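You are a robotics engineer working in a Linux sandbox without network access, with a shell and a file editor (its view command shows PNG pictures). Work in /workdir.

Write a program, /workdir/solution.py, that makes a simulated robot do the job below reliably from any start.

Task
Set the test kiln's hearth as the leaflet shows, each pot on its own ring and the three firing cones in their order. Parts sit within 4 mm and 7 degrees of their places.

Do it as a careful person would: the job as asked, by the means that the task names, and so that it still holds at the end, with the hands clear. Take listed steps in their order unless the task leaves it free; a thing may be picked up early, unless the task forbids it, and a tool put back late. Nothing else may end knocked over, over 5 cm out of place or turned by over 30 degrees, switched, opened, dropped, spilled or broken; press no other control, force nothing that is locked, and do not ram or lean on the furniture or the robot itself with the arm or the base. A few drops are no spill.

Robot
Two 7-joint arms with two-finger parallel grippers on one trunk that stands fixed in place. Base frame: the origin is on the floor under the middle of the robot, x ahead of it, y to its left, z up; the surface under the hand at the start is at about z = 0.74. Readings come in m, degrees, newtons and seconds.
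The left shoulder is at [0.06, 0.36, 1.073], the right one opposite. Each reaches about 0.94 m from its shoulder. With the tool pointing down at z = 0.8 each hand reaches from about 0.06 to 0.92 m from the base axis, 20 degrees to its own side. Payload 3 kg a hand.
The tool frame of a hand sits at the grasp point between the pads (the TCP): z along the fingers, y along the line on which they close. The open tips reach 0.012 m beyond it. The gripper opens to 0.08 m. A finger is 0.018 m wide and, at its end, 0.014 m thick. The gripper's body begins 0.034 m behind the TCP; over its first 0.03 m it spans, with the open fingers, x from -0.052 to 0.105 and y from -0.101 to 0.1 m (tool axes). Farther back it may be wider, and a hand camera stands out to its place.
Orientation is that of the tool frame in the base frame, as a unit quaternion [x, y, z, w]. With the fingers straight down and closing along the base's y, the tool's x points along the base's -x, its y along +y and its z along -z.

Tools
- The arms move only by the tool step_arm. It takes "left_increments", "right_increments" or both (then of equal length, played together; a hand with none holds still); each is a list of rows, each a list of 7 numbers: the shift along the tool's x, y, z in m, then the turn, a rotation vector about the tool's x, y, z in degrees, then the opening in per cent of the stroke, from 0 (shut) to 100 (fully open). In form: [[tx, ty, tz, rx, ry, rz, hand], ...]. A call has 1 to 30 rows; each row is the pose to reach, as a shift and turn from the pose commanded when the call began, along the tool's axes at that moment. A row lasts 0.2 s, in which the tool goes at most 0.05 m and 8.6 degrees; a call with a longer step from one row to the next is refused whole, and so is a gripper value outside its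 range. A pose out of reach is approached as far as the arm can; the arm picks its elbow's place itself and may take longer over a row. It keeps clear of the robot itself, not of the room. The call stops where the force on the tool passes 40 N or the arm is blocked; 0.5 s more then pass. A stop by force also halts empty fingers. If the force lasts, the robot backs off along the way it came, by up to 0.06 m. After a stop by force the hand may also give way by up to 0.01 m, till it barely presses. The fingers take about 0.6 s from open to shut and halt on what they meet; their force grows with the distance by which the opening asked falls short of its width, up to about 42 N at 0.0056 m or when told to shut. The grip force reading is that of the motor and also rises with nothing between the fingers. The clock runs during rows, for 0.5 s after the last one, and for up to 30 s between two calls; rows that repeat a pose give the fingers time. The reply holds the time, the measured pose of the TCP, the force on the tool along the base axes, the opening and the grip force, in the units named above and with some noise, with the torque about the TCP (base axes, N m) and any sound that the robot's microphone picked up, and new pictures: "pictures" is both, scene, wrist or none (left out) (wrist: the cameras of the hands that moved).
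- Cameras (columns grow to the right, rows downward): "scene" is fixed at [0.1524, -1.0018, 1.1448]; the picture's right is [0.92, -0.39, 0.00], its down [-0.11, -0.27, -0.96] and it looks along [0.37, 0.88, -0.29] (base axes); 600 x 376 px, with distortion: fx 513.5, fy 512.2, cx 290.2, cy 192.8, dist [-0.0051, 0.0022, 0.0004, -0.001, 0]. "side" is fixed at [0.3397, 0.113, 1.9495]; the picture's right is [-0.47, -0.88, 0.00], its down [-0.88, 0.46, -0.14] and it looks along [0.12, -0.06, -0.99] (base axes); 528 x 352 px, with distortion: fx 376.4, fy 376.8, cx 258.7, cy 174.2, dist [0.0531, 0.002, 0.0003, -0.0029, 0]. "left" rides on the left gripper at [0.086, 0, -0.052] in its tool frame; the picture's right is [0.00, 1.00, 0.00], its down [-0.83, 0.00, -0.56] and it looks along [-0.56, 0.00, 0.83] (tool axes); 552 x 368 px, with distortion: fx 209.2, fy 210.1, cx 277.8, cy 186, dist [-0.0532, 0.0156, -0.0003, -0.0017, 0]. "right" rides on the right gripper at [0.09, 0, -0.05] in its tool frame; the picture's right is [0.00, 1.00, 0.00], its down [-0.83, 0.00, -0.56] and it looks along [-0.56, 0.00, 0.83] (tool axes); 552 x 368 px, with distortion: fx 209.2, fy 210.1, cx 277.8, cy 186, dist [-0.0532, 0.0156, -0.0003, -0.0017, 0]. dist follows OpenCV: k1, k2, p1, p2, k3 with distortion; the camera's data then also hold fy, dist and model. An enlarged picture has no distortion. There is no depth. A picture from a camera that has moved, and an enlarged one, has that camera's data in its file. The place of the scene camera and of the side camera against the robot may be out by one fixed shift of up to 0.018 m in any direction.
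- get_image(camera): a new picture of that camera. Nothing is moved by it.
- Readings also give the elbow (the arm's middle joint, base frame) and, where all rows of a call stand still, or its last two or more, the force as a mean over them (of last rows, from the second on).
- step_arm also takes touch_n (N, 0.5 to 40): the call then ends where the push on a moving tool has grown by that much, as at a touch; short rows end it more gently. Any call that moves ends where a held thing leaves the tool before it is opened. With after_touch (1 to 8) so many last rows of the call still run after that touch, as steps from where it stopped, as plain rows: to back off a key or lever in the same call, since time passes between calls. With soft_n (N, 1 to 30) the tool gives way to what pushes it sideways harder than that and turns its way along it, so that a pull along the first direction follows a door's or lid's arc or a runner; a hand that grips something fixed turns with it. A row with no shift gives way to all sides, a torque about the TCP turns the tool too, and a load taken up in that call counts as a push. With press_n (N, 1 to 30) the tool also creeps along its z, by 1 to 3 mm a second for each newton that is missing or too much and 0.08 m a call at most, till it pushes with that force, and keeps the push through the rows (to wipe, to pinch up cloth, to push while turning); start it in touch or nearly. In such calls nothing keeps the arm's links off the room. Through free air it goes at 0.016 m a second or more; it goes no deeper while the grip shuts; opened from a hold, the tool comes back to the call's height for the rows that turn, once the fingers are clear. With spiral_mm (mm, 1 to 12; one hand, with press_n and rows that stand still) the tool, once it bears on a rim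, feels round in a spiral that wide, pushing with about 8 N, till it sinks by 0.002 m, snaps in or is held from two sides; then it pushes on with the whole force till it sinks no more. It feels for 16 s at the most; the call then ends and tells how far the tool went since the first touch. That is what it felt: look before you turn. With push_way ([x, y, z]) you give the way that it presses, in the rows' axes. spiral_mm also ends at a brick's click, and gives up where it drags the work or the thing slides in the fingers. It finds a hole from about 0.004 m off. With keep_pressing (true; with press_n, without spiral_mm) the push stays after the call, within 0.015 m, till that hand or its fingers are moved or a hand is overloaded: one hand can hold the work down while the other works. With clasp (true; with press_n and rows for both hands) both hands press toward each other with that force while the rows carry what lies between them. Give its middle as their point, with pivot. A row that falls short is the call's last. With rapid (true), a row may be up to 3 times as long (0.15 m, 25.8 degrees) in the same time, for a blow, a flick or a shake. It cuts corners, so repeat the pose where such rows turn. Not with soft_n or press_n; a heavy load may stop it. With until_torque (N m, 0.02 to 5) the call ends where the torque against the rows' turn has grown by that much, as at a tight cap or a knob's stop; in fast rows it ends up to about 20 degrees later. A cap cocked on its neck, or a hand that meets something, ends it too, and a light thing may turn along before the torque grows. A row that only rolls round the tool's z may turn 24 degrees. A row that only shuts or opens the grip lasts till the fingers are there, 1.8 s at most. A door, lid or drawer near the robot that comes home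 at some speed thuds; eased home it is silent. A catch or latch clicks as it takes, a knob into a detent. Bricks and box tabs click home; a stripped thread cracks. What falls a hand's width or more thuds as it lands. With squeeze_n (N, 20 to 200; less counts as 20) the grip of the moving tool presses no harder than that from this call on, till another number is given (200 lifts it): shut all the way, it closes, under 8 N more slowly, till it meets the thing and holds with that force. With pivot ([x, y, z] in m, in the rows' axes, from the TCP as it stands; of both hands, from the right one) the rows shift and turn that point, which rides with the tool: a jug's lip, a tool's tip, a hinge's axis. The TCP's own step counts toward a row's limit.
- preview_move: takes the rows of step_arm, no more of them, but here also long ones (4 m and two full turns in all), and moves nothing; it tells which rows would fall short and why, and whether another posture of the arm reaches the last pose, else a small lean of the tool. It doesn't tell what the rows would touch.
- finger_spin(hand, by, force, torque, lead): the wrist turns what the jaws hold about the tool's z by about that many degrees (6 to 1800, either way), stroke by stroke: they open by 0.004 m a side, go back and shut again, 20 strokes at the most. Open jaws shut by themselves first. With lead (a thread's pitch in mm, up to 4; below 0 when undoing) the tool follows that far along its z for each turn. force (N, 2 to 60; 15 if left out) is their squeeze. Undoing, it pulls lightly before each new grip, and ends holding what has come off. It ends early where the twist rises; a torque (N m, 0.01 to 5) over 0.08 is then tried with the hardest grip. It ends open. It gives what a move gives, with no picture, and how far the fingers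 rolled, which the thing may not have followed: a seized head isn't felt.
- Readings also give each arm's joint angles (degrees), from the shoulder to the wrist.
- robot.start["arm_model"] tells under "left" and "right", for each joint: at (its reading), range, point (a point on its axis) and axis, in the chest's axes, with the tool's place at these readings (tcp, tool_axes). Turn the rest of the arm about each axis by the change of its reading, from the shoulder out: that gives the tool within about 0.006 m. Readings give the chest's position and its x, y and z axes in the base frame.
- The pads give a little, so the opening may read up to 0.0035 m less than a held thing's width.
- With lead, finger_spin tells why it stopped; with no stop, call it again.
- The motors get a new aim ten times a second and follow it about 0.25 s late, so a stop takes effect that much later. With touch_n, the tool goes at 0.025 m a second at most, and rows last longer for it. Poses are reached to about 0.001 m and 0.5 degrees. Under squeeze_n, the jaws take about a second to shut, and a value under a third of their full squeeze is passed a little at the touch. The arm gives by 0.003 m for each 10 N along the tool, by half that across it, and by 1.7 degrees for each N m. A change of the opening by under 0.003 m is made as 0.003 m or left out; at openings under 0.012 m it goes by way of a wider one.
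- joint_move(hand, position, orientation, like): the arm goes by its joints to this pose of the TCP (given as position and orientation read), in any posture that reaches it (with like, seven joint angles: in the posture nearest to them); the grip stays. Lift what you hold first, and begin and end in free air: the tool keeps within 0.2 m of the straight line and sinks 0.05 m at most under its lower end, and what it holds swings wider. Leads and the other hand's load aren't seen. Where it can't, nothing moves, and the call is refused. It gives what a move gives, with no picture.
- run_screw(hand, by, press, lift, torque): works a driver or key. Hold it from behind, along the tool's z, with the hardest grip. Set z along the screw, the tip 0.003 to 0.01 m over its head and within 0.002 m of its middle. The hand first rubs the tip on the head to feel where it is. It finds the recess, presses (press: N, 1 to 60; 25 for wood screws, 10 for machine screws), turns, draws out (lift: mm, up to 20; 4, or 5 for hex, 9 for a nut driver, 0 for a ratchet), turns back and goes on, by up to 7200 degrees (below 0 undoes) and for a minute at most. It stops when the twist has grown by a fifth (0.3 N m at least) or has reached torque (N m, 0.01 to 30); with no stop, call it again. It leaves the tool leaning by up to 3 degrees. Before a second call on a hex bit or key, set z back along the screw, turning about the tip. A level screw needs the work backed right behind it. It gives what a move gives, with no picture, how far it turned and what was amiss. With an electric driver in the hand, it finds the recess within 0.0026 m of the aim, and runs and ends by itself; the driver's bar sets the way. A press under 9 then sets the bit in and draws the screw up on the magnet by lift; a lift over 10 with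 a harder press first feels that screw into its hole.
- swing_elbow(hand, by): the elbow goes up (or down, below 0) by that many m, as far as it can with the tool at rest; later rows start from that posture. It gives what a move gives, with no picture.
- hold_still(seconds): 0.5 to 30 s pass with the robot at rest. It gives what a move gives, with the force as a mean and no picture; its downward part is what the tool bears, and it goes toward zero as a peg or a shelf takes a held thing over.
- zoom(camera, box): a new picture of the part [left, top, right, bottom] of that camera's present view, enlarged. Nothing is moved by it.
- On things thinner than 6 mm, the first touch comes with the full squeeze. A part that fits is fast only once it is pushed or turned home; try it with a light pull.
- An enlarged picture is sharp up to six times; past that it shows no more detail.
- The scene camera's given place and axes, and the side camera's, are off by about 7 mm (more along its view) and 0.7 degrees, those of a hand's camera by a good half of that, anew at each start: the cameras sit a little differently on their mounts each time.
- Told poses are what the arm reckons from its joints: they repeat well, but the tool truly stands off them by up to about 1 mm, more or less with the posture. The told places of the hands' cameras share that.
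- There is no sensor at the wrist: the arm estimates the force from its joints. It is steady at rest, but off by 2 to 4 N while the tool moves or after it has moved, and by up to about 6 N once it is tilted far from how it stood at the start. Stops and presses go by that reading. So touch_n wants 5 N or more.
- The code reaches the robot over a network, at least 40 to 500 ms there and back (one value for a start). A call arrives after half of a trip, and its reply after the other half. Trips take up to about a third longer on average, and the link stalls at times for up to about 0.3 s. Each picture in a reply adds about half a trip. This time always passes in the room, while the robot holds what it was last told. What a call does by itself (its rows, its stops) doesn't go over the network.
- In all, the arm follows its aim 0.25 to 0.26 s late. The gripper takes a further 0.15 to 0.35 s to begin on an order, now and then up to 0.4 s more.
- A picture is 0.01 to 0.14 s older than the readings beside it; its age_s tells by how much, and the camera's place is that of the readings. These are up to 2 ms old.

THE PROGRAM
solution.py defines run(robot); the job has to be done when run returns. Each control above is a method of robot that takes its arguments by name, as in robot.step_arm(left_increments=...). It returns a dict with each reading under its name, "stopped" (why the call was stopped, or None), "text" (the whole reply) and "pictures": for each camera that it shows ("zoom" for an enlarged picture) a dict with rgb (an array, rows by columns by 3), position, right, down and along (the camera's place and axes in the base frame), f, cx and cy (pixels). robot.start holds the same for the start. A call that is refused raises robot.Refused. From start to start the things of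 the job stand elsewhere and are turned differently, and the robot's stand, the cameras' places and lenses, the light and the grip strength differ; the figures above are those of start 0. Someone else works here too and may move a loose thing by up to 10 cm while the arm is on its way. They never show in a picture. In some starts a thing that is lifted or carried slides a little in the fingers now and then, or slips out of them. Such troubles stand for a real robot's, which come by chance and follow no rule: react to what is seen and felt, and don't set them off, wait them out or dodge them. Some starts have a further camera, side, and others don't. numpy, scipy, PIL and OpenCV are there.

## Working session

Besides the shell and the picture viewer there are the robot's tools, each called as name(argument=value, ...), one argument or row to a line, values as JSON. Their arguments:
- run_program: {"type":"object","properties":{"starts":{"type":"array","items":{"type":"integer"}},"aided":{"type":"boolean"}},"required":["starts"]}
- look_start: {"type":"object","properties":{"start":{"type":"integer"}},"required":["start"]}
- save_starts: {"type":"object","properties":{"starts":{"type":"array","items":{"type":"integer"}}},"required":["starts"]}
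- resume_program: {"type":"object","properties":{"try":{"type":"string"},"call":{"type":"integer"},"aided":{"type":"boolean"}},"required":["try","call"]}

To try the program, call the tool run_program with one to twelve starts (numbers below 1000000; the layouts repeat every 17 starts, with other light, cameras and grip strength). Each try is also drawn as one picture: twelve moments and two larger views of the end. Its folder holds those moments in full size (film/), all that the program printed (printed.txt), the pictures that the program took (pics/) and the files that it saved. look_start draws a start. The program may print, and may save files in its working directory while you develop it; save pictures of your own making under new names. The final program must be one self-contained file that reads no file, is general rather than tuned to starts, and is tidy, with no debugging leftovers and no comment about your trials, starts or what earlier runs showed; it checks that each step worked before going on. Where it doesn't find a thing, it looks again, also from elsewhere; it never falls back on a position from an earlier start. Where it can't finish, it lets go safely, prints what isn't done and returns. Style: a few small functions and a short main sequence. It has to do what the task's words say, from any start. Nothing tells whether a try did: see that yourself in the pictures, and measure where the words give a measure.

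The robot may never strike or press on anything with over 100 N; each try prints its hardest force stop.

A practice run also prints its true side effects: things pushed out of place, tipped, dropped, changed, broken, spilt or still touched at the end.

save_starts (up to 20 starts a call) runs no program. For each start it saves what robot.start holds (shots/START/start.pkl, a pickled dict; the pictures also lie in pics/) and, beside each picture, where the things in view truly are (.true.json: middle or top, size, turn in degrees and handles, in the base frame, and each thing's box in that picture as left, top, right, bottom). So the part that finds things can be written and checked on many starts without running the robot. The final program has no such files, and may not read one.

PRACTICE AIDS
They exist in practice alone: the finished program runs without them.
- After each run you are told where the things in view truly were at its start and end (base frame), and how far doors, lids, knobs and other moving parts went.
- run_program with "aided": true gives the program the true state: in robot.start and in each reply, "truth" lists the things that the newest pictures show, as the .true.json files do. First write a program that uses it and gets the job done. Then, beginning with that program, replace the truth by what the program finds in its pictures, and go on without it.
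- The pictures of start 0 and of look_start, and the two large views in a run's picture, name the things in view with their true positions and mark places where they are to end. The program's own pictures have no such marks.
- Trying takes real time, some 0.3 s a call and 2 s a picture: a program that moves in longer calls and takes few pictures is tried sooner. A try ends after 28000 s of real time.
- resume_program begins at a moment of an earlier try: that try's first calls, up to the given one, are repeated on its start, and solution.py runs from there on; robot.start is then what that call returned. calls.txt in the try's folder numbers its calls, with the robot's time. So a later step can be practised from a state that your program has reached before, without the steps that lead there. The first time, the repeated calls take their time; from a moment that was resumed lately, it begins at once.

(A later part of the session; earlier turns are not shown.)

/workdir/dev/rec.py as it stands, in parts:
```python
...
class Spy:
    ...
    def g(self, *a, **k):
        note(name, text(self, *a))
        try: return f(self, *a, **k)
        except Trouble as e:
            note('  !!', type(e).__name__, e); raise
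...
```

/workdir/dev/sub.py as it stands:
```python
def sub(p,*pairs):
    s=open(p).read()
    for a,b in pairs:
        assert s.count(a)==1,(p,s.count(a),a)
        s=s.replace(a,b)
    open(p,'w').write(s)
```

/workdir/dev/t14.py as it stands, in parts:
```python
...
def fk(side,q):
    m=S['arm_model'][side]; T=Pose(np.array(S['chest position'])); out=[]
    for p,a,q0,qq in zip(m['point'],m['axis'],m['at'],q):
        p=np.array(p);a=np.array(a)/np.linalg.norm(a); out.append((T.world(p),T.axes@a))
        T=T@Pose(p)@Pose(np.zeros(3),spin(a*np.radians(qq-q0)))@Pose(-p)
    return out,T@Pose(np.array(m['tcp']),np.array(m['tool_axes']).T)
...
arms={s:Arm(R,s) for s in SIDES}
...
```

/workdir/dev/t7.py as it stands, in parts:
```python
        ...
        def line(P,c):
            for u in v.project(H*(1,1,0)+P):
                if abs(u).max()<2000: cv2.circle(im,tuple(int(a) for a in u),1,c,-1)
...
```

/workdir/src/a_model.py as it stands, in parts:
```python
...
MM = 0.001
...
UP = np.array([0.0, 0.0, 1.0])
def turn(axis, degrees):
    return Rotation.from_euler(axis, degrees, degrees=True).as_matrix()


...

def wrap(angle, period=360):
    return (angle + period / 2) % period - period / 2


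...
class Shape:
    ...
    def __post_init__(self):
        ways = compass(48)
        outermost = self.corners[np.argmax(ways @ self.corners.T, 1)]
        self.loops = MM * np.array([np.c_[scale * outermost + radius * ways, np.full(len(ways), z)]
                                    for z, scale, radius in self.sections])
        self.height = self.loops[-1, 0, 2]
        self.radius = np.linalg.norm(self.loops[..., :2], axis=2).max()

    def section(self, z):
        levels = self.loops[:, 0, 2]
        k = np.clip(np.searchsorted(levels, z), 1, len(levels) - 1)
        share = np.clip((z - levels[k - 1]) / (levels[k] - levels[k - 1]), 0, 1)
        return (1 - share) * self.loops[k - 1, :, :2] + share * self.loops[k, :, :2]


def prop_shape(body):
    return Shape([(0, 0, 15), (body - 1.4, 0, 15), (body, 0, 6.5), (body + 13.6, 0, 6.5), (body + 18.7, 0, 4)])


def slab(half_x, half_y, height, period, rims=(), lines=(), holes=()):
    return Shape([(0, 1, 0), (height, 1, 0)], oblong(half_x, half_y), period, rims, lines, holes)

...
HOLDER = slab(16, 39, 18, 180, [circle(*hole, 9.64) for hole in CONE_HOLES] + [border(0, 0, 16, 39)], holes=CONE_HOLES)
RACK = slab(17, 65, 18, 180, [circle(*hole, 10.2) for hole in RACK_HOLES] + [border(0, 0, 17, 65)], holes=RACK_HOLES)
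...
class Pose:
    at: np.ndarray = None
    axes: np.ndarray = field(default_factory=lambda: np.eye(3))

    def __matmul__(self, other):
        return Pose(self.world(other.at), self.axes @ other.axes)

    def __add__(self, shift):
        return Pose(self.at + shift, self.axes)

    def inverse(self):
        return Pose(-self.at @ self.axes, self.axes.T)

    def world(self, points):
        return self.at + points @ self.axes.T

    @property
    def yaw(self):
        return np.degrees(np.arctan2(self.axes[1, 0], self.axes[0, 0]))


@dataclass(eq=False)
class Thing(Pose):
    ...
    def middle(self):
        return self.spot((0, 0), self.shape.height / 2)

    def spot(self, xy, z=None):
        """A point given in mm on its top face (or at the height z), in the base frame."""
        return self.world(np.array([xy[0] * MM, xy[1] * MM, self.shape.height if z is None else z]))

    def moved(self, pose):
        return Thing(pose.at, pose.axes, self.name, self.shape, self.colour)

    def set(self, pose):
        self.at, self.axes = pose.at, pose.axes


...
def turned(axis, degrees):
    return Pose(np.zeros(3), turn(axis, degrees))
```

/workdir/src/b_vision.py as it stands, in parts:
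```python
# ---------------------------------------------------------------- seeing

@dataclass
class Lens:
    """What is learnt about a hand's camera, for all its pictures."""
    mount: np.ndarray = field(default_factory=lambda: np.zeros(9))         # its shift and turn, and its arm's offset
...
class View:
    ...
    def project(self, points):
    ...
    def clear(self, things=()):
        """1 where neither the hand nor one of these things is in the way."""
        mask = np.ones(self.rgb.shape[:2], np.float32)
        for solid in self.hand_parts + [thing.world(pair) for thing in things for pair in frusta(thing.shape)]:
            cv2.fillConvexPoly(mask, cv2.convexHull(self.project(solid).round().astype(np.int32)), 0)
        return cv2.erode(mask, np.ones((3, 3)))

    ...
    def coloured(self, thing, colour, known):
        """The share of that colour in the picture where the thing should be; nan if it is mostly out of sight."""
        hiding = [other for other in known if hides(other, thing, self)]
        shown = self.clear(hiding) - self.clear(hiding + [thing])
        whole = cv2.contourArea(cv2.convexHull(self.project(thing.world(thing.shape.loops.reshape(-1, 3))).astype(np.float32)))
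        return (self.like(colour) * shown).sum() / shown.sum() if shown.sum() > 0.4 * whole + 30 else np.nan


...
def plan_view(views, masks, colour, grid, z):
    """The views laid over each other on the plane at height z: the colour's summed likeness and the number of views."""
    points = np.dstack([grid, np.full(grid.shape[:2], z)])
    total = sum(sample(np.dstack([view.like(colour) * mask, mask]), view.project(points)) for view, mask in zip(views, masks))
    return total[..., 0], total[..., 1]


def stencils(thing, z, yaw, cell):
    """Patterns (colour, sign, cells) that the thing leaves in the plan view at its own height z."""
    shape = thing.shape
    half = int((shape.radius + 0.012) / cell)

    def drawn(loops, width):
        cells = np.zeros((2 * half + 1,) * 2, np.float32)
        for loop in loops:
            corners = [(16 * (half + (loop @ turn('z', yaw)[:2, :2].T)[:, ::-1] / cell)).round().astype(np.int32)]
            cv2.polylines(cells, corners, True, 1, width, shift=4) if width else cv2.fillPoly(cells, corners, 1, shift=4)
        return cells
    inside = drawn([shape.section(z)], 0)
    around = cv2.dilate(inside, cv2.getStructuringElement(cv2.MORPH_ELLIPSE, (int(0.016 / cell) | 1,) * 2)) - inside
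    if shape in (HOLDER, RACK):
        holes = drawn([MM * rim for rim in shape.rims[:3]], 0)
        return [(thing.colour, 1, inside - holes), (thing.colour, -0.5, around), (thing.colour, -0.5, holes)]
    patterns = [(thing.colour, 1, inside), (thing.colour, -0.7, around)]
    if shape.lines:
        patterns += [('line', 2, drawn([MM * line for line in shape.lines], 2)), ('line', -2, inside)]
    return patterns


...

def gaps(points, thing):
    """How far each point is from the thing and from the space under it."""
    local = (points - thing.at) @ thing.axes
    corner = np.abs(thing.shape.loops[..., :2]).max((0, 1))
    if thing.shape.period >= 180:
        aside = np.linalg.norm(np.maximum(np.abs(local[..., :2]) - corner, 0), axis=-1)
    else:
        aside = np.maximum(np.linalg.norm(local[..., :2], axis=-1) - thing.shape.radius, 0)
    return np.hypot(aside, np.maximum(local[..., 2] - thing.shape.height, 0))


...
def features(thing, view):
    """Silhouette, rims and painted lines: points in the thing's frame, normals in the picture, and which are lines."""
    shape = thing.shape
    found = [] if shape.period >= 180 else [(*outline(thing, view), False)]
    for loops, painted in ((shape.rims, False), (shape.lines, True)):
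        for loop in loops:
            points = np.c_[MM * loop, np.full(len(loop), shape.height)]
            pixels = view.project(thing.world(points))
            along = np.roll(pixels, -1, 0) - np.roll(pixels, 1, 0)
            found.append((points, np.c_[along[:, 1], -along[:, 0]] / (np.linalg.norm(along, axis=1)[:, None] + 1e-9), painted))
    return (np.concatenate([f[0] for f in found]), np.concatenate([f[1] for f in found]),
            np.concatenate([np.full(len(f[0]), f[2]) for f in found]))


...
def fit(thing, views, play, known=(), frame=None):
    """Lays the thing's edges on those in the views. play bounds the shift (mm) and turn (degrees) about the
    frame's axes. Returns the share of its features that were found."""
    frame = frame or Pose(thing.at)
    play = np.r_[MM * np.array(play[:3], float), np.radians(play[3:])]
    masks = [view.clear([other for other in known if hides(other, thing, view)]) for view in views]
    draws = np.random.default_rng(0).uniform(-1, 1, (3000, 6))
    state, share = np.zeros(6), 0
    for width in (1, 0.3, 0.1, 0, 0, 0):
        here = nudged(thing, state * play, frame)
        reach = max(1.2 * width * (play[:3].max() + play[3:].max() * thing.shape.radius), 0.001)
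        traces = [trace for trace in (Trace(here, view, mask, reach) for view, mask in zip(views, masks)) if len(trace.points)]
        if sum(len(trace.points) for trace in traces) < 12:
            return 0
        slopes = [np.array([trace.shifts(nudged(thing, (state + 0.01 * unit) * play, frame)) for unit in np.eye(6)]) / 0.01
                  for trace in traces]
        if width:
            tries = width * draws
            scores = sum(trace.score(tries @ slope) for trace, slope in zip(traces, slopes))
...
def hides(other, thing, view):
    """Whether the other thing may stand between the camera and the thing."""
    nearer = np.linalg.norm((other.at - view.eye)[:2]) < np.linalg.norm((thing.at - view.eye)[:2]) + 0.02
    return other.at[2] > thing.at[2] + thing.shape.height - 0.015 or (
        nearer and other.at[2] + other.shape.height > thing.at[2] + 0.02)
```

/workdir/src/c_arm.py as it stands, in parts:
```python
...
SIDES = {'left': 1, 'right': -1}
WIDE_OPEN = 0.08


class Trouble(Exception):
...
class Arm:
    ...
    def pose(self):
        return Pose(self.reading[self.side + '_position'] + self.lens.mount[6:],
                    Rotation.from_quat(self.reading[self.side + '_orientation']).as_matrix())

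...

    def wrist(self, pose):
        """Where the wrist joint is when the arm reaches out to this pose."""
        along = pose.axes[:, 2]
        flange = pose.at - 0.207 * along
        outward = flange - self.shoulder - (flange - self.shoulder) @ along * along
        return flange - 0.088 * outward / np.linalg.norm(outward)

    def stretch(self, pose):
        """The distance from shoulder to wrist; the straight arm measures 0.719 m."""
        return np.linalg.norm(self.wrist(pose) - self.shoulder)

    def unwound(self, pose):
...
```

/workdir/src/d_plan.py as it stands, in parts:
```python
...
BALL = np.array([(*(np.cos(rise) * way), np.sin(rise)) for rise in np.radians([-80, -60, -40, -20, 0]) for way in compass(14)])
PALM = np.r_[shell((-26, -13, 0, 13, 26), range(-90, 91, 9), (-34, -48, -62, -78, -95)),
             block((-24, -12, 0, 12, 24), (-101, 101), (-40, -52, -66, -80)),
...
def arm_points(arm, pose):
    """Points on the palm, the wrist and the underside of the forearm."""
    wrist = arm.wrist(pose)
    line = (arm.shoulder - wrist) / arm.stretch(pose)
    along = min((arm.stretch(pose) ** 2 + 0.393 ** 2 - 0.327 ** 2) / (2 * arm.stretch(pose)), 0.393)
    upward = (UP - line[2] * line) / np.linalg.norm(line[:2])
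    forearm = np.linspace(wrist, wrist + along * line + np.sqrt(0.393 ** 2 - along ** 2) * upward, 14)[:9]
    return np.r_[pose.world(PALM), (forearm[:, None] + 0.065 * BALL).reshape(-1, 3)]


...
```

```bash
cd /workdir; cut -c1-170 runs/019_start12/trace.txt; awk '$1<=30' runs/019_start12/joints.txt | cut -c1-140
```

```text
2 transfer pink cone [ 0.5   -0.092  0.745] -> [0.0, -14.0, 209.0]
4 take right cost 2.6 grip 0 pick [  9. -13.  36.] place 30.0
8   fit rack  share 0.99 moved [-1.2, -0.2, 0.0] tilt 0.0 dyaw -0.1 z 0.7400 
9   fit pink cone  share 0.79 moved [0.1, 0.2, 0.0] tilt 0.0 dyaw -0.0 z 0.7450 
12   shut 0.008 19.8 [-0.4, -0.3, 2.5]
13 pic after 0
16   fit cone holder  share 0.99 moved [-1.6, 1.1, 0.0] tilt 0.0 dyaw 0.0 z 0.9440 
17   fit pink cone held share 0.98 moved [0.8, -0.7, 0.3] tilt 2.8 dyaw 1.3 z 0.9762 
20 pic before
22 pic after 0.0204
24   fit pink cone  share 0.77 moved [-0.6, -0.6, 0.0] tilt 0.0 dyaw -2.6 z 0.9490 
24 transfer yellow cone [0.49  0.001 0.745] -> [0.0, -40.0, 209.0]
26 take right cost 5.3 grip 0 pick [ 0. -0. 96.] place 90.0
30   fit rack  share 0.99 moved [1.2, 0.2, 0.0] tilt 0.0 dyaw 0.1 z 0.7400 
31   fit yellow cone  share 0.88 moved [-0.1, 0.3, 0.0] tilt 0.0 dyaw 0.8 z 0.7450 
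34   shut 0.0084 18.4 [-0.6, -1.0, 2.2]
35 pic after 0
38   fit cone holder  share 0.98 moved [1.4, -0.4, 0.0] tilt 0.0 dyaw -0.1 z 0.9440 
39   fit yellow cone held share 1.00 moved [-0.1, -0.4, 0.7] tilt 0.5 dyaw -0.5 z 0.9758 
42 pic before
44 pic after 0.0204
46   fit yellow cone  share 0.83 moved [-0.7, 0.2, 0.0] tilt 0.0 dyaw -0.6 z 0.9490 
46 transfer green cone [ 0.495 -0.045  0.745] -> [0.0, -66.0, 209.0]
48 take right cost 2.5 grip 0 pick [  0.  -0. -24.] place 90.0
52   fit rack  share 1.00 moved [-1.2, 0.8, 0.0] tilt 0.0 dyaw 0.1 z 0.7400 
53   fit green cone  share 0.87 moved [0.9, -0.2, 0.0] tilt 0.0 dyaw 0.0 z 0.7450 
56   shut 0.0084 18.5 [0.0, -0.6, 1.6]
57 pic after 0
60   fit cone holder  share 0.82 moved [0.2, 0.0, 0.0] tilt 0.0 dyaw 0.0 z 0.9440 
61   fit green cone held share 1.00 moved [-1.3, 0.2, 0.5] tilt 1.6 dyaw -0.2 z 0.9759 
64 pic before
66 pic after 0.0204
68   fit green cone  share 0.80 moved [0.3, -0.2, 0.0] tilt 0.0 dyaw -0.8 z 0.9490 
69 end elbow y 0.3799 hearth [6.84676719e-01 2.70467463e-04 7.40015178e-01] cpu 4 real 102
3 right [0.4482, -0.4209, 1.0801] [-1, -28, -7, 145, -4, 63, -6] [-0.016, -0.369, 1.3909] [-0.9, -0.3, 0.5] 0.0252
5 right [0.4972, -0.0912, 0.8998] [22, 7, 9, 145, 2, 12, -6] [0.1661, -0.3019, 1.3769] [-1.0, -1.6, 1.9] 0.0202
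7 right [0.4977, -0.0923, 0.8399] [25, 17, 5, 145, -3, 3, -3] [0.2111, -0.2812, 1.3522] [-0.9, -1.1, 1.9] 0.0202
10 right [0.4964, -0.0923, 0.8237] [26, 20, 4, 144, -3, 0, -3] [0.2218, -0.274, 1.343] [-0.9, -1.0, 2.0] 0.0202
11 right [0.4953, -0.0912, 0.7865] [27, 26, 4, 142, -4, -4, -2] [0.2471, -0.2591, 1.3209] [-0.5, -0.3, 2.4] 0.0202
12 right [0.4953, -0.0912, 0.7864] [27, 26, 4, 142, -4, -4, -2] [0.2471, -0.2591, 1.3209] [-0.4, -0.3, 2.5] 0.008
14 right [0.4945, -0.0918, 1.0185] [20, -9, 11, 142, 6, 31, -9] [0.084, -0.3339, 1.398] [-0.2, -1.4, 1.2] 0.008
15 right [0.6829, -0.014, 1.0173] [21, 24, 9, 98, -5, 42, 2] [0.2459, -0.276, 1.3279] [-0.8, -0.6, 0.7] 0.008
18 right [0.6816, -0.0132, 1.0079] [20, 25, 10, 98, -2, 42, 2] [0.2501, -0.276, 1.325] [-1.8, -1.4, 0.9] 0.008
19 right [0.6816, -0.0138, 0.9904] [20, 26, 10, 100, -2, 40, 2] [0.254, -0.2751, 1.321] [-0.7, -0.9, 2.5] 0.008
21 right [0.6816, -0.0139, 0.9905] [20, 26, 10, 100, -2, 40, 2] [0.254, -0.2751, 1.321] [-0.8, -0.9, 2.5] 0.02
23 right [0.6814, -0.0134, 1.0435] [20, 23, 10, 96, -2, 46, 2] [0.241, -0.2801, 1.333] [-0.1, -0.8, 1.9] 0.02
25 right [0.4494, -0.4212, 1.081] [-1, -28, -8, 145, -4, 63, -5] [-0.0151, -0.3699, 1.3909] [-0.7, -1.2, 1.0] 0.02
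27 right [0.4902, 0.0022, 0.9025] [29, 16, 11, 125, -5, 39, -53] [0.198, -0.2649, 1.3539] [-0.3, 0.0, 0.6] 0.02
29 right [0.49, 0.0005, 0.8374] [30, 24, 10, 125, -7, 32, -51] [0.2289, -0.247, 1.328] [0.0, -0.2, 2.0] 0.02
```

```bash
cd /workdir; cat > dev/raw.py <<'EOF'
import sys,pickle,cv2,numpy as np
a=sys.argv[1:]; cols=4
if a[0]=='-c': cols=int(a[1]); a=a[2:]
D=pickle.load(open('/workdir/runs/'+a[0]+'/log.pkl','rb')); ims=[]
for l in D['log']:
    if str(l['call']) in a[1:]:
        im=np.ascontiguousarray(cv2.resize(l['pic']['rgb'],(480,320),interpolation=cv2.INTER_AREA)[::-1,::-1,::-1]); cv2.putText(im,str(l['call']),(4,16),0,0.55,(0,255,255),1); ims.append(im)
cols=min(cols,len(ims)); ims+=[0*ims[0]]*(-len(ims)%cols)
cv2.imwrite('/tmp/m.png',np.vstack([np.hstack(ims[i:i+cols]) for i in range(0,len(ims),cols)]))
EOF
python3 dev/raw.py -c 4 019_start12 13 17 20 22 35 39 42 44
```

```text
(no output)
```

View /tmp/m.png

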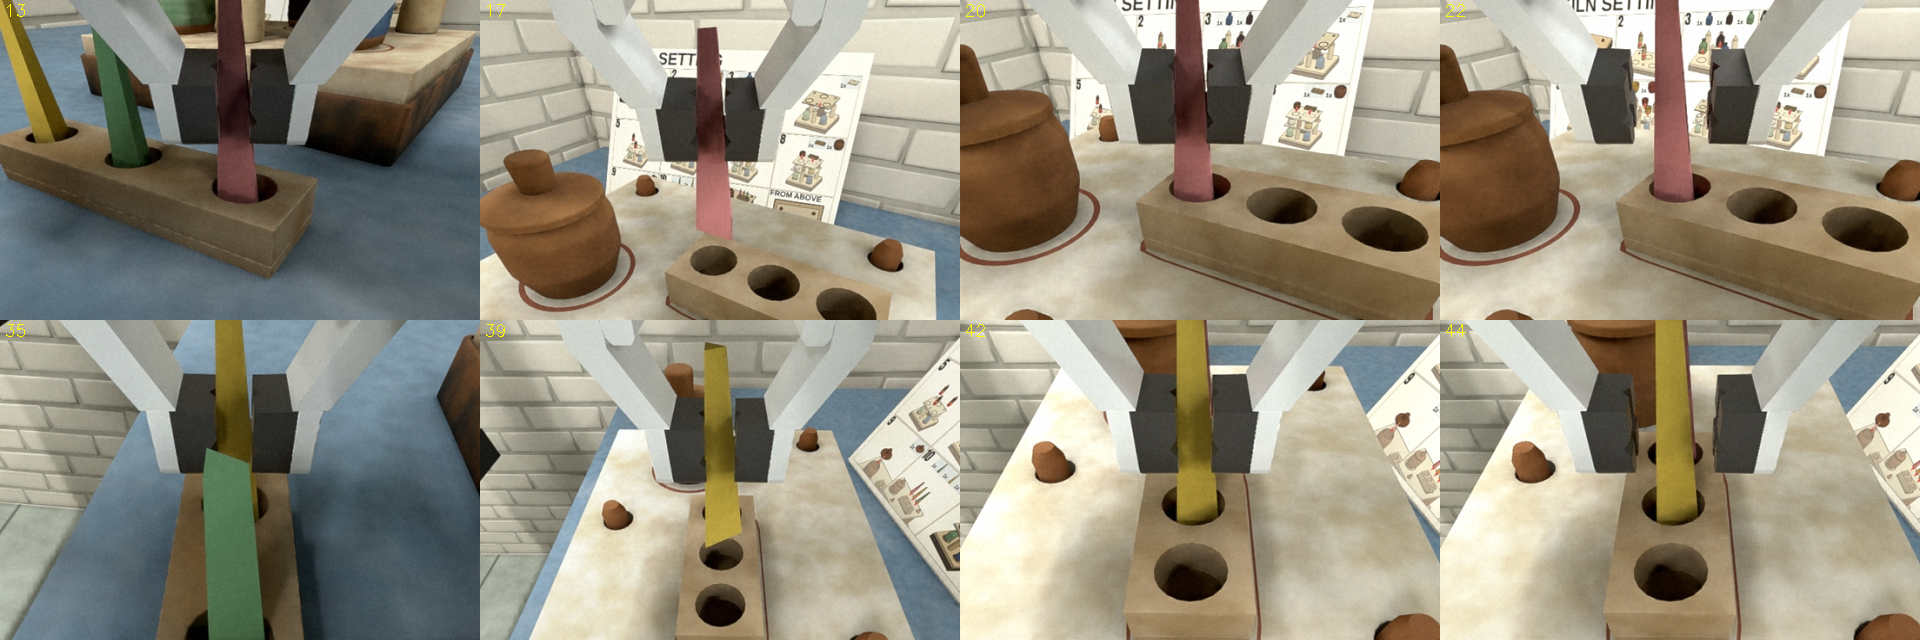

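```bash
cd /workdir; cat > dev/t14b.py <<'EOF'
exec(open('/workdir/dev/t14.py').read().split('def model')[0])
def unit(v): return v/np.linalg.norm(v)
def model(arm,pose,k,n):
    along=pose.axes[:,2]; flange=pose.at-0.207*along; first=back=unit(arm.shoulder-flange)
    for _ in range(n):
        way=back+k*first; inward=unit(way-way@along*along)
        wrist=flange+0.088*inward; L=np.linalg.norm(arm.shoulder-wrist); line=unit(arm.shoulder-wrist)
        a=np.arccos(min((L*L+.393**2-.327**2)/(2*L*.393),1))+np.radians(12.1)
        back=np.cos(a)*line+np.sin(a)*unit(UP-line[2]*line)
    return wrist,back,np.cross(inward,along)*arm.sign
data=[]
for d in sorted(glob.glob('/workdir/runs/01[78]_start*')):
    for l in open(d+'/joints.txt'):
        w=l.split(' ',2); ls=[ast.literal_eval(x) for x in re.findall(r'\[.*?\]',w[2])]
        J,tool=fk(w[1],ls[1])
        if tool.at[2]<1.02: data.append((arms[w[1]],J,tool))
for k,n in((0,1),(0,2),(0,3),(0.3,2),(0.6,2),(1,2)):
    E=[]
    for arm,J,tool in data:
        wr,back,inner=model(arm,tool,k,n); ax6=J[5][1]*-arm.sign
        E.append((np.linalg.norm(wr-J[5][0]),np.linalg.norm(wr+0.1*inner-J[5][0]-0.1*ax6),(wr+0.1*inner-J[5][0]-0.1*ax6)[2],np.degrees(np.arccos(min(1,-tool.axes[2,2])))))
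    E=np.array(E); print(k,n,*[np.round(1000*np.percentile(E[(E[:,3]>=lo)&(E[:,3]<hi),:3],[50,90,99],axis=0).T.ravel()).astype(int) for lo,hi in((0,5),(5,20),(20,45),(45,100))])
EOF
cd dev; python3 t14b.py
```

```text
0 1 [ 6 15 24  9 23 36  0  0  0] [ 7 26 64 11 40 96  0  2  6] [ 31  69  87  47 104 132  -9   7  33] [ 50  66  80  75  99 121 -12  -6   4]
0 2 [ 6 16 24  9 24 36  0  0  0] [  7  23  82  11  36 124   1   8  29] [ 15  52 133  23  78 202   7  29  82] [18 22 27 26 33 41 -4  3  9]
0 3 [ 6 16 24  9 24 36  0  0  0] [ 7 19 31 10 29 47  1  5 10] [ 11  33  80  16  50 121   0  13  64] [ 4 12 18  6 18 27  0  3 11]
0.3 2 [ 6 15 24  9 23 36  0  0  0] [ 7 18 29 10 28 44  0  4  9] [  9  26  78  14  39 118   0  11  62] [ 3 10 18  4 15 27  0  3 11]
0.6 2 [ 6 15 24  9 23 36  0  0  0] [ 7 19 42 10 29 63  0  4  8] [ 16  36  68  24  55 103  -3  10  54] [ 8 14 29 13 22 44  1  4 15]
1 2 [ 6 16 24  9 23 36  0  0  0] [ 7 20 49 10 31 75  0  3  7] [ 19  47  66  29  71 100  -5  10  48] [17 25 40 25 39 60  0  5 16]
```

```bash
cd /workdir; cp -r src dev/src_v1; cat > /tmp/e.py <<'EOF'
import sys; sys.path.insert(0,'/workdir/dev')
from sub import sub
sub('src/a_model.py',
('''def wrap(angle, period=360):''','''def unit(vector):
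    return vector / (np.linalg.norm(vector) + 1e-12)


def wrap(angle, period=360):'''),
('''        return (1 - share) * self.loops[k - 1, :, :2] + share * self.loops[k, :, :2]
''','''        return (1 - share) * self.loops[k - 1, :, :2] + share * self.loops[k, :, :2]

    def on_its_side(self):
        """Its pose when it has fallen over on level ground."""
        points = self.loops.reshape(-1, 3)
        axes = min((turn('y', angle) for angle in np.arange(-100, -80, 0.5)),
                   key=lambda axes: axes[2, 2] * 0.45 * self.height - (points @ axes[2]).min())
        return Pose(-(points @ axes[2]).min() * UP, axes)
'''),
('''    @property
    def yaw(self):''','''    @property
    def upright(self):
        return self.axes[2, 2] > 0.7

    @property
    def yaw(self):'''),
('''    def spot(self, xy, z=None):''','''    @property
    def points(self):
        return self.world(self.shape.loops.reshape(-1, 3))

    def spot(self, xy, z=None):'''),
('''    at: np.ndarray = None
''','''    at: np.ndarray = field(default_factory=lambda: np.zeros(3))
'''),
('''    return Pose(np.zeros(3), turn(axis, degrees))''','''    return Pose(axes=turn(axis, degrees))'''))
sub('src/c_arm.py',
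('''    def wrist(self, pose):
        """Where the wrist joint is when the arm reaches out to this pose."""
        along = pose.axes[:, 2]
        flange = pose.at - 0.207 * along
        outward = flange - self.shoulder - (flange - self.shoulder) @ along * along
        return flange - 0.088 * outward / np.linalg.norm(outward)

    def stretch(self, pose):
        """The distance from shoulder to wrist; the straight arm measures 0.719 m."""
        return np.linalg.norm(self.wrist(pose) - self.shoulder)
''','''    def forearm(self, pose):
        """With the tool at this pose and the elbow up: the wrist joint's place, the way back along the forearm,
        and the way to the side on which the forearm runs past the wrist."""
        along = pose.axes[:, 2]
        flange = pose.at - 0.207 * along
        back = direct = unit(self.shoulder - flange)
        for _ in range(2):
            way = back + 0.3 * direct
            inward = unit(way - way @ along * along)
            wrist = flange + 0.088 * inward
            line, span = unit(self.shoulder - wrist), np.linalg.norm(self.shoulder - wrist)
            rise = np.arccos(min((span ** 2 + FOREARM ** 2 - UPPER_ARM ** 2) / (2 * span * FOREARM), 1)) + 0.21
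            back = np.cos(rise) * line + np.sin(rise) * unit(UP - line[2] * line)
        return wrist, back, self.sign * np.cross(inward, along)

    def stretch(self, pose):
        """The distance from shoulder to wrist."""
        return np.linalg.norm(self.forearm(pose)[0] - self.shoulder)
'''),
('''WIDE_OPEN = 0.08
''','''WIDE_OPEN = 0.08
UPPER_ARM, FOREARM = 0.327, 0.393
'''),
('> 12:','> 7:'))
sub('src/d_plan.py',
('''    wrist = arm.wrist(pose)
    line = (arm.shoulder - wrist) / arm.stretch(pose)
    along = min((arm.stretch(pose) ** 2 + 0.393 ** 2 - 0.327 ** 2) / (2 * arm.stretch(pose)), 0.393)
    upward = (UP - line[2] * line) / np.linalg.norm(line[:2])
    forearm = np.linspace(wrist, wrist + along * line + np.sqrt(0.393 ** 2 - along ** 2) * upward, 14)[:9]
    return np.r_[pose.world(PALM), (forearm[:, None] + 0.065 * BALL).reshape(-1, 3)]
''','''    wrist, back, aside = arm.forearm(pose)
    balls = wrist + FOREARM_BALLS[:, :2] @ (back, aside)
    return np.r_[pose.world(PALM), (balls[:, None] + FOREARM_BALLS[:, 2, None, None] * BALL).reshape(-1, 3)]
'''),
('''PALM = np.r_[''','''FOREARM_BALLS = MM * np.array([(0, -5, 66), (0, 40, 66), (0, 80, 66), (50, 82, 58), (100, 82, 55), (150, 70, 60),
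                               (200, 35, 72), (250, 0, 75)])        # back from the wrist, aside, radius
PALM = np.r_['''))
EOF
python3 /tmp/e.py; OMP_NUM_THREADS=1 python3 dev/t10.py 0 1 2 3 4 5 6 7 8 > /tmp/a.txt & OMP_NUM_THREADS=1 python3 dev/t10.py 9 10 11 12 13 14 15 16 > /tmp/b.txt; wait; cat /tmp/a.txt /tmp/b.txt
```

```text
0 front -0.255 thr (1, 0, 4, 22); top (1, 0, 4, 51);  5
1 front -0.255 [aside short prop [-0.2   0.11]] [aside jar [-0.03 -0.05]] thr (2, 0, 4, 83); top (0, 0, 4, 72);  45
2 front -0.255 [aside short prop [-0.05  0.  ]] thr (2, 0, 4, 54); top (1, 10, 2, 51);  21
3 front -0.258 black bottle (6, 0); thr (8, 18, -12, 4); top (1, 0, 4, 51); yellow cone (7, 1);  6
4 front -0.255 thr (2, 0, 4, 87); top (1, 0, 4, 35); yellow cone (8, 0);  6
5 front -0.255 [aside jar [-0.07  0.01]] thr (2, 0, 4, 12); top (1, 0, 4, 36); yellow cone (7, 1);  17
6 front -0.260 [aside red cup [ 0.   -0.01]] [aside cone holder [-0.07 -0.49]] [aside lid [-0.16 -0.06]] black bottle (7, 0); thr (8, 18, -12, 14); red cup (10, 0); top (3, 18, 0, 37); yellow cone (7, 0);  37
7 front -0.258 [aside short prop [-0.07  0.02]] [aside lid [-0.   -0.04]] thr (3, 10, 2, 28); red cup (7, 0); top (1, 0, 4, 27);  27
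8 front -0.258 [aside cone holder [-0.03  0.36]] thr (10, 26, -1, 33); top (3, 18, 0, 6);  10
9 front -0.255 [aside lid [-0.18 -0.42]] thr (2, 0, 4, 57); top (1, 0, 4, 44);  13
10 front -0.255 [aside cone holder [-0.02  0.3 ]] thr (3, 0, 4, 15); top (0, 0, 4, 6);  9
11 front -0.258 [aside cone holder [-0.09 -0.68]] [aside lid [-0.04  0.01]] green bottle (8, 0); blue bottle (7, 0); thr (2, 0, 4, 78); top (1, 0, 4, 22); yellow cone (7, 0); green cone (6, 0);  18
12 front -0.255 [aside jar [-0.03 -0.03]] green bottle (6, 0); thr (3, 0, 4, 7); top (1, 0, 4, 38); cone holder (7, 4);  17
13 front -0.255 [aside jar [-0.01 -0.07]] thr (3, 0, 4, 29); top (1, 0, 4, 50); yellow cone (9, 0);  18
14 front -0.255 [aside lid [-0.02 -0.1 ]] thr (2, 0, 4, 63); top (1, 0, 4, 59);  13
15 front -0.255 thr (2, 0, 4, 69); top (2, 0, 4, 91); cone holder (7, 3);  5
16 front -0.255 thr (2, 0, 4, 31); top (1, 0, 4, 48); yellow cone (7, 0);  5
```

```bash
cd /workdir; cat > /tmp/e.py <<'EOF'
import sys; sys.path.insert(0,'/workdir/dev')
from sub import sub
s=open('src/b_vision.py').read()
a=s.index('def stencils('); b=s.index('def gaps(')
s=s[:a]+'''def cuts(thing):
    """Level cuts through the thing: the height of each and its outline about the thing's place."""
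    shape = thing.shape
    if not thing.upright:
        return [(thing.middle[2], (np.r_[shape.loops[:, 12], shape.loops[::-1, 36]] @ thing.axes.T)[:, :2])]
    heights = [shape.height] if shape.flat else shape.height * np.array([0.08, 0.3, 0.5, 0.72, 0.94])
    return [(thing.at[2] + z, shape.section(z)) for z in heights]


def stencils(thing, cut, yaw, cell, half):
    """Patterns (colour, sign, cells) that the thing leaves in the plan view at the height of that cut."""
    def drawn(loops, width):
        cells = np.zeros((2 * half + 1,) * 2, np.float32)
        for loop in loops:
            corners = [(16 * (half + (loop @ turn('z', yaw)[:2, :2].T)[:, ::-1] / cell)).round().astype(np.int32)]
            cv2.polylines(cells, corners, True, 1, width, shift=4) if width else cv2.fillPoly(cells, corners, 1, shift=4)
        return cells
    shape, inside = thing.shape, drawn([cut], 0)
    around = cv2.dilate(inside, cv2.getStructuringElement(cv2.MORPH_ELLIPSE, (int(0.016 / cell) | 1,) * 2)) - inside
    if shape in (HOLDER, RACK):
        holes = drawn([MM * rim for rim in shape.rims[:3]], 0)
        return [(thing.colour, 1, inside - holes), (thing.colour, -0.5, around), (thing.colour, -0.5, holes)]
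    patterns = [(thing.colour, 1, inside), (thing.colour, -0.7, around)]
    if shape.lines:
        patterns += [('line', 2, drawn([MM * line for line in shape.lines], 2)), ('line', -2, inside)]
    return patterns


def search(thing, views, span, known=(), cell=0.003):
    """Slides and turns the thing on its level, within span. Returns where it best explains the views' colours."""
    levels, masks = cuts(thing), [view.clear(known) for view in views]
    half = int((max(np.linalg.norm(cut, axis=1).max() for _, cut in levels) + 0.012) / cell)
    xs, ys = (thing.at[k] + cell * np.arange(-n, n + 1) for k, n in enumerate((np.array(span) / cell).astype(int) + half))
    grid = np.stack(np.meshgrid(xs, ys, indexing='ij'), -1)
    places = grid[half:-half, half:-half]
    places = np.dstack([places, np.full(places.shape[:2], thing.at[2])])
    yaws = SEARCH_YAWS[thing.shape.period] if thing.upright else range(0, 360, 12)
    scores = np.zeros((len(yaws), *places.shape[:2]))
    for z, cut in levels:
        plans = {colour: plan_view(views, masks, colour, grid, z) for colour in [thing.colour] + ['line'] * bool(thing.shape.lines)}
        for k, yaw in enumerate(yaws):
            for colour, sign, cells in stencils(thing, cut, yaw, cell, half):
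                likeness, seen = (cv2.matchTemplate(layer, cells / cells.sum(), cv2.TM_CCORR) for layer in plans[colour])
                scores[k] += sign * likeness / (seen + 0.15) / len(levels)
    for other in known:
        scores[:, gaps(places + 0.003 * UP, other) < 0.002] = -1
    found = []
    while len(found) < 5 and scores.max() > (0.45 * found[0][0] if found else 0.03):
        k, i, j = np.unravel_index(scores.argmax(), scores.shape)
        found.append((scores[k, i, j], thing.moved(Pose(places[i, j], turn('z', yaws[k]) @ thing.axes))))
        scores[:, np.linalg.norm(places - places[i, j], axis=2) < 0.016] = -1
    return found


def find(thing, poses, views, span, known=()):
    """Sets the thing to where colours and edges show it, resting as in one of the poses and within span of it.
    Returns whether there is such a place."""
    guesses = sorted((guess for pose in poses for guess in search(thing.moved(pose), views, span, known)), key=lambda g: -g[0])
    best = 0
    for score, guess in guesses[:8]:
        share = fit(guess, views, leeway(guess), known)
        if share > 0.5 and share + 0.7 * score > best:
            best = share + 0.7 * score
            thing.set(guess)
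    return best


def leeway(thing):
    """How far a resting thing may be off where it is expected: shifts in mm, then turns in degrees."""
    return (5, 5, 0, 0, 0, 10 * bool(thing.shape.period or not thing.upright))


'''+s[b:]
open('src/b_vision.py','w').write(s)
sub('src/b_vision.py',
('''# ---------------------------------------------------------------- seeing
''','''# ---------------------------------------------------------------- seeing

SEARCH_YAWS = {0: [0], 90: range(0, 90, 15), 120: range(0, 120, 15), 180: range(-90, 90, 6), 360: range(-45, 46, 3)}

'''),
('if thing.shape.period >= 180:\n        aside','if thing.shape.flat:\n        aside'),
('[] if shape.period >= 180 else','[] if shape.flat else'),
('self.project(thing.world(thing.shape.loops.reshape(-1, 3)))','self.project(thing.points)'),
('frame = frame or Pose(thing.at)','frame = frame or Pose(thing.middle)'),
('''    return other.at[2] > thing.at[2] + thing.shape.height - 0.015 or (
        nearer and other.at[2] + other.shape.height > thing.at[2] + 0.02)''',
'''    own, its = thing.points[:, 2], other.points[:, 2]
    return its.min() > max(own.max() - 0.015, own.min()) + 0.002 or (nearer and its.max() > own.min() + 0.02)'''),
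('play[3:].max() * thing.shape.radius)','play[3:].max() * lever)'),
('''    state, share = np.zeros(6), 0
''','''    lever = thing.shape.radius if thing.upright else thing.shape.height / 2
    state, share = np.zeros(6), 0
'''))
sub('src/a_model.py',
('''        self.height = self.loops[-1, 0, 2]
''','''        self.height, self.flat = self.loops[-1, 0, 2], self.period >= 180
'''))
EOF
python3 /tmp/e.py; cat dev/t6.py; grep -n "def hides" -A8 src/b_vision.py
```

```text
from load import *
import time
S=pickle.load(open('dev/surveys.pkl','rb')); W={}
LIST=[('three-ring shelf',MIDDLE_SHELF,'white',0.035),('top shelf',TOP_SHELF,'white',0.035)]+[(c+' cup',CUP,c,0) for c in ('yellow','red','white')]+[(c+' bottle',BOTTLE,c,0) for c in ('green','blue','black')]+[('short prop',SHORT_PROP,'brown',0)]*3+[('jar',JAR,'brown',0)]+[('tall prop',TALL_PROP,'tan',0)]*3+[('lid',LID,'brown',0),('rack',RACK,'tan',0),('holder',HOLDER,'brick',0)]
for s in map(int,sys.argv[1:]):
    D=S[s]; V=mkviews(D['log'],D['mounts']); T=from_truth(D['truth']); t0=time.time()
    line='%d '%s
    H=Thing(*D['hearth'],'hearth',HEARTH,'brick'); known=[H]
    for n,sh,c,z in LIST:
        t=part(n,sh,c); sc=find(t,V,H.at+(0,0,z),(0.26,0.68),known)
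        line+='%s %.2f'%(n[:3],sc)
        if not sc: line+='[MISSING] '; continue
        known.append(t)
        m=[o for o in T if o.shape is sh and o.colour==c]
        if m:
            o=min(m,key=lambda o:np.linalg.norm(o.at-t.at)); e=np.linalg.norm(o.at-t.at)*1000; dy=wrap(o.yaw-t.yaw,sh.period) if sh.period else 0
            if e>2 or abs(dy)>4: line+='[!! %.1f,%d]'%(e,dy)
        line+=' '
    print(line,round(time.time()-t0),flush=True)
    pickle.dump([(t.name,t.at,t.axes) for t in known],open('dev/worlds/world%d.pkl'%s,'wb'))
if len(sys.argv)==2: save([draw(v,known,scale=1.5) for v in V[2:6]],2)
291:def hides(other, thing, view):
292-    """Whether the other thing may stand between the camera and the thing."""
293-    nearer = np.linalg.norm((other.at - view.eye)[:2]) < np.linalg.norm((thing.at - view.eye)[:2]) + 0.02
294-    own, its = thing.points[:, 2], other.points[:, 2]
295-    return its.min() > max(own.max() - 0.015, own.min()) + 0.002 or (nearer and its.max() > own.min() + 0.02)
296-
297-
```

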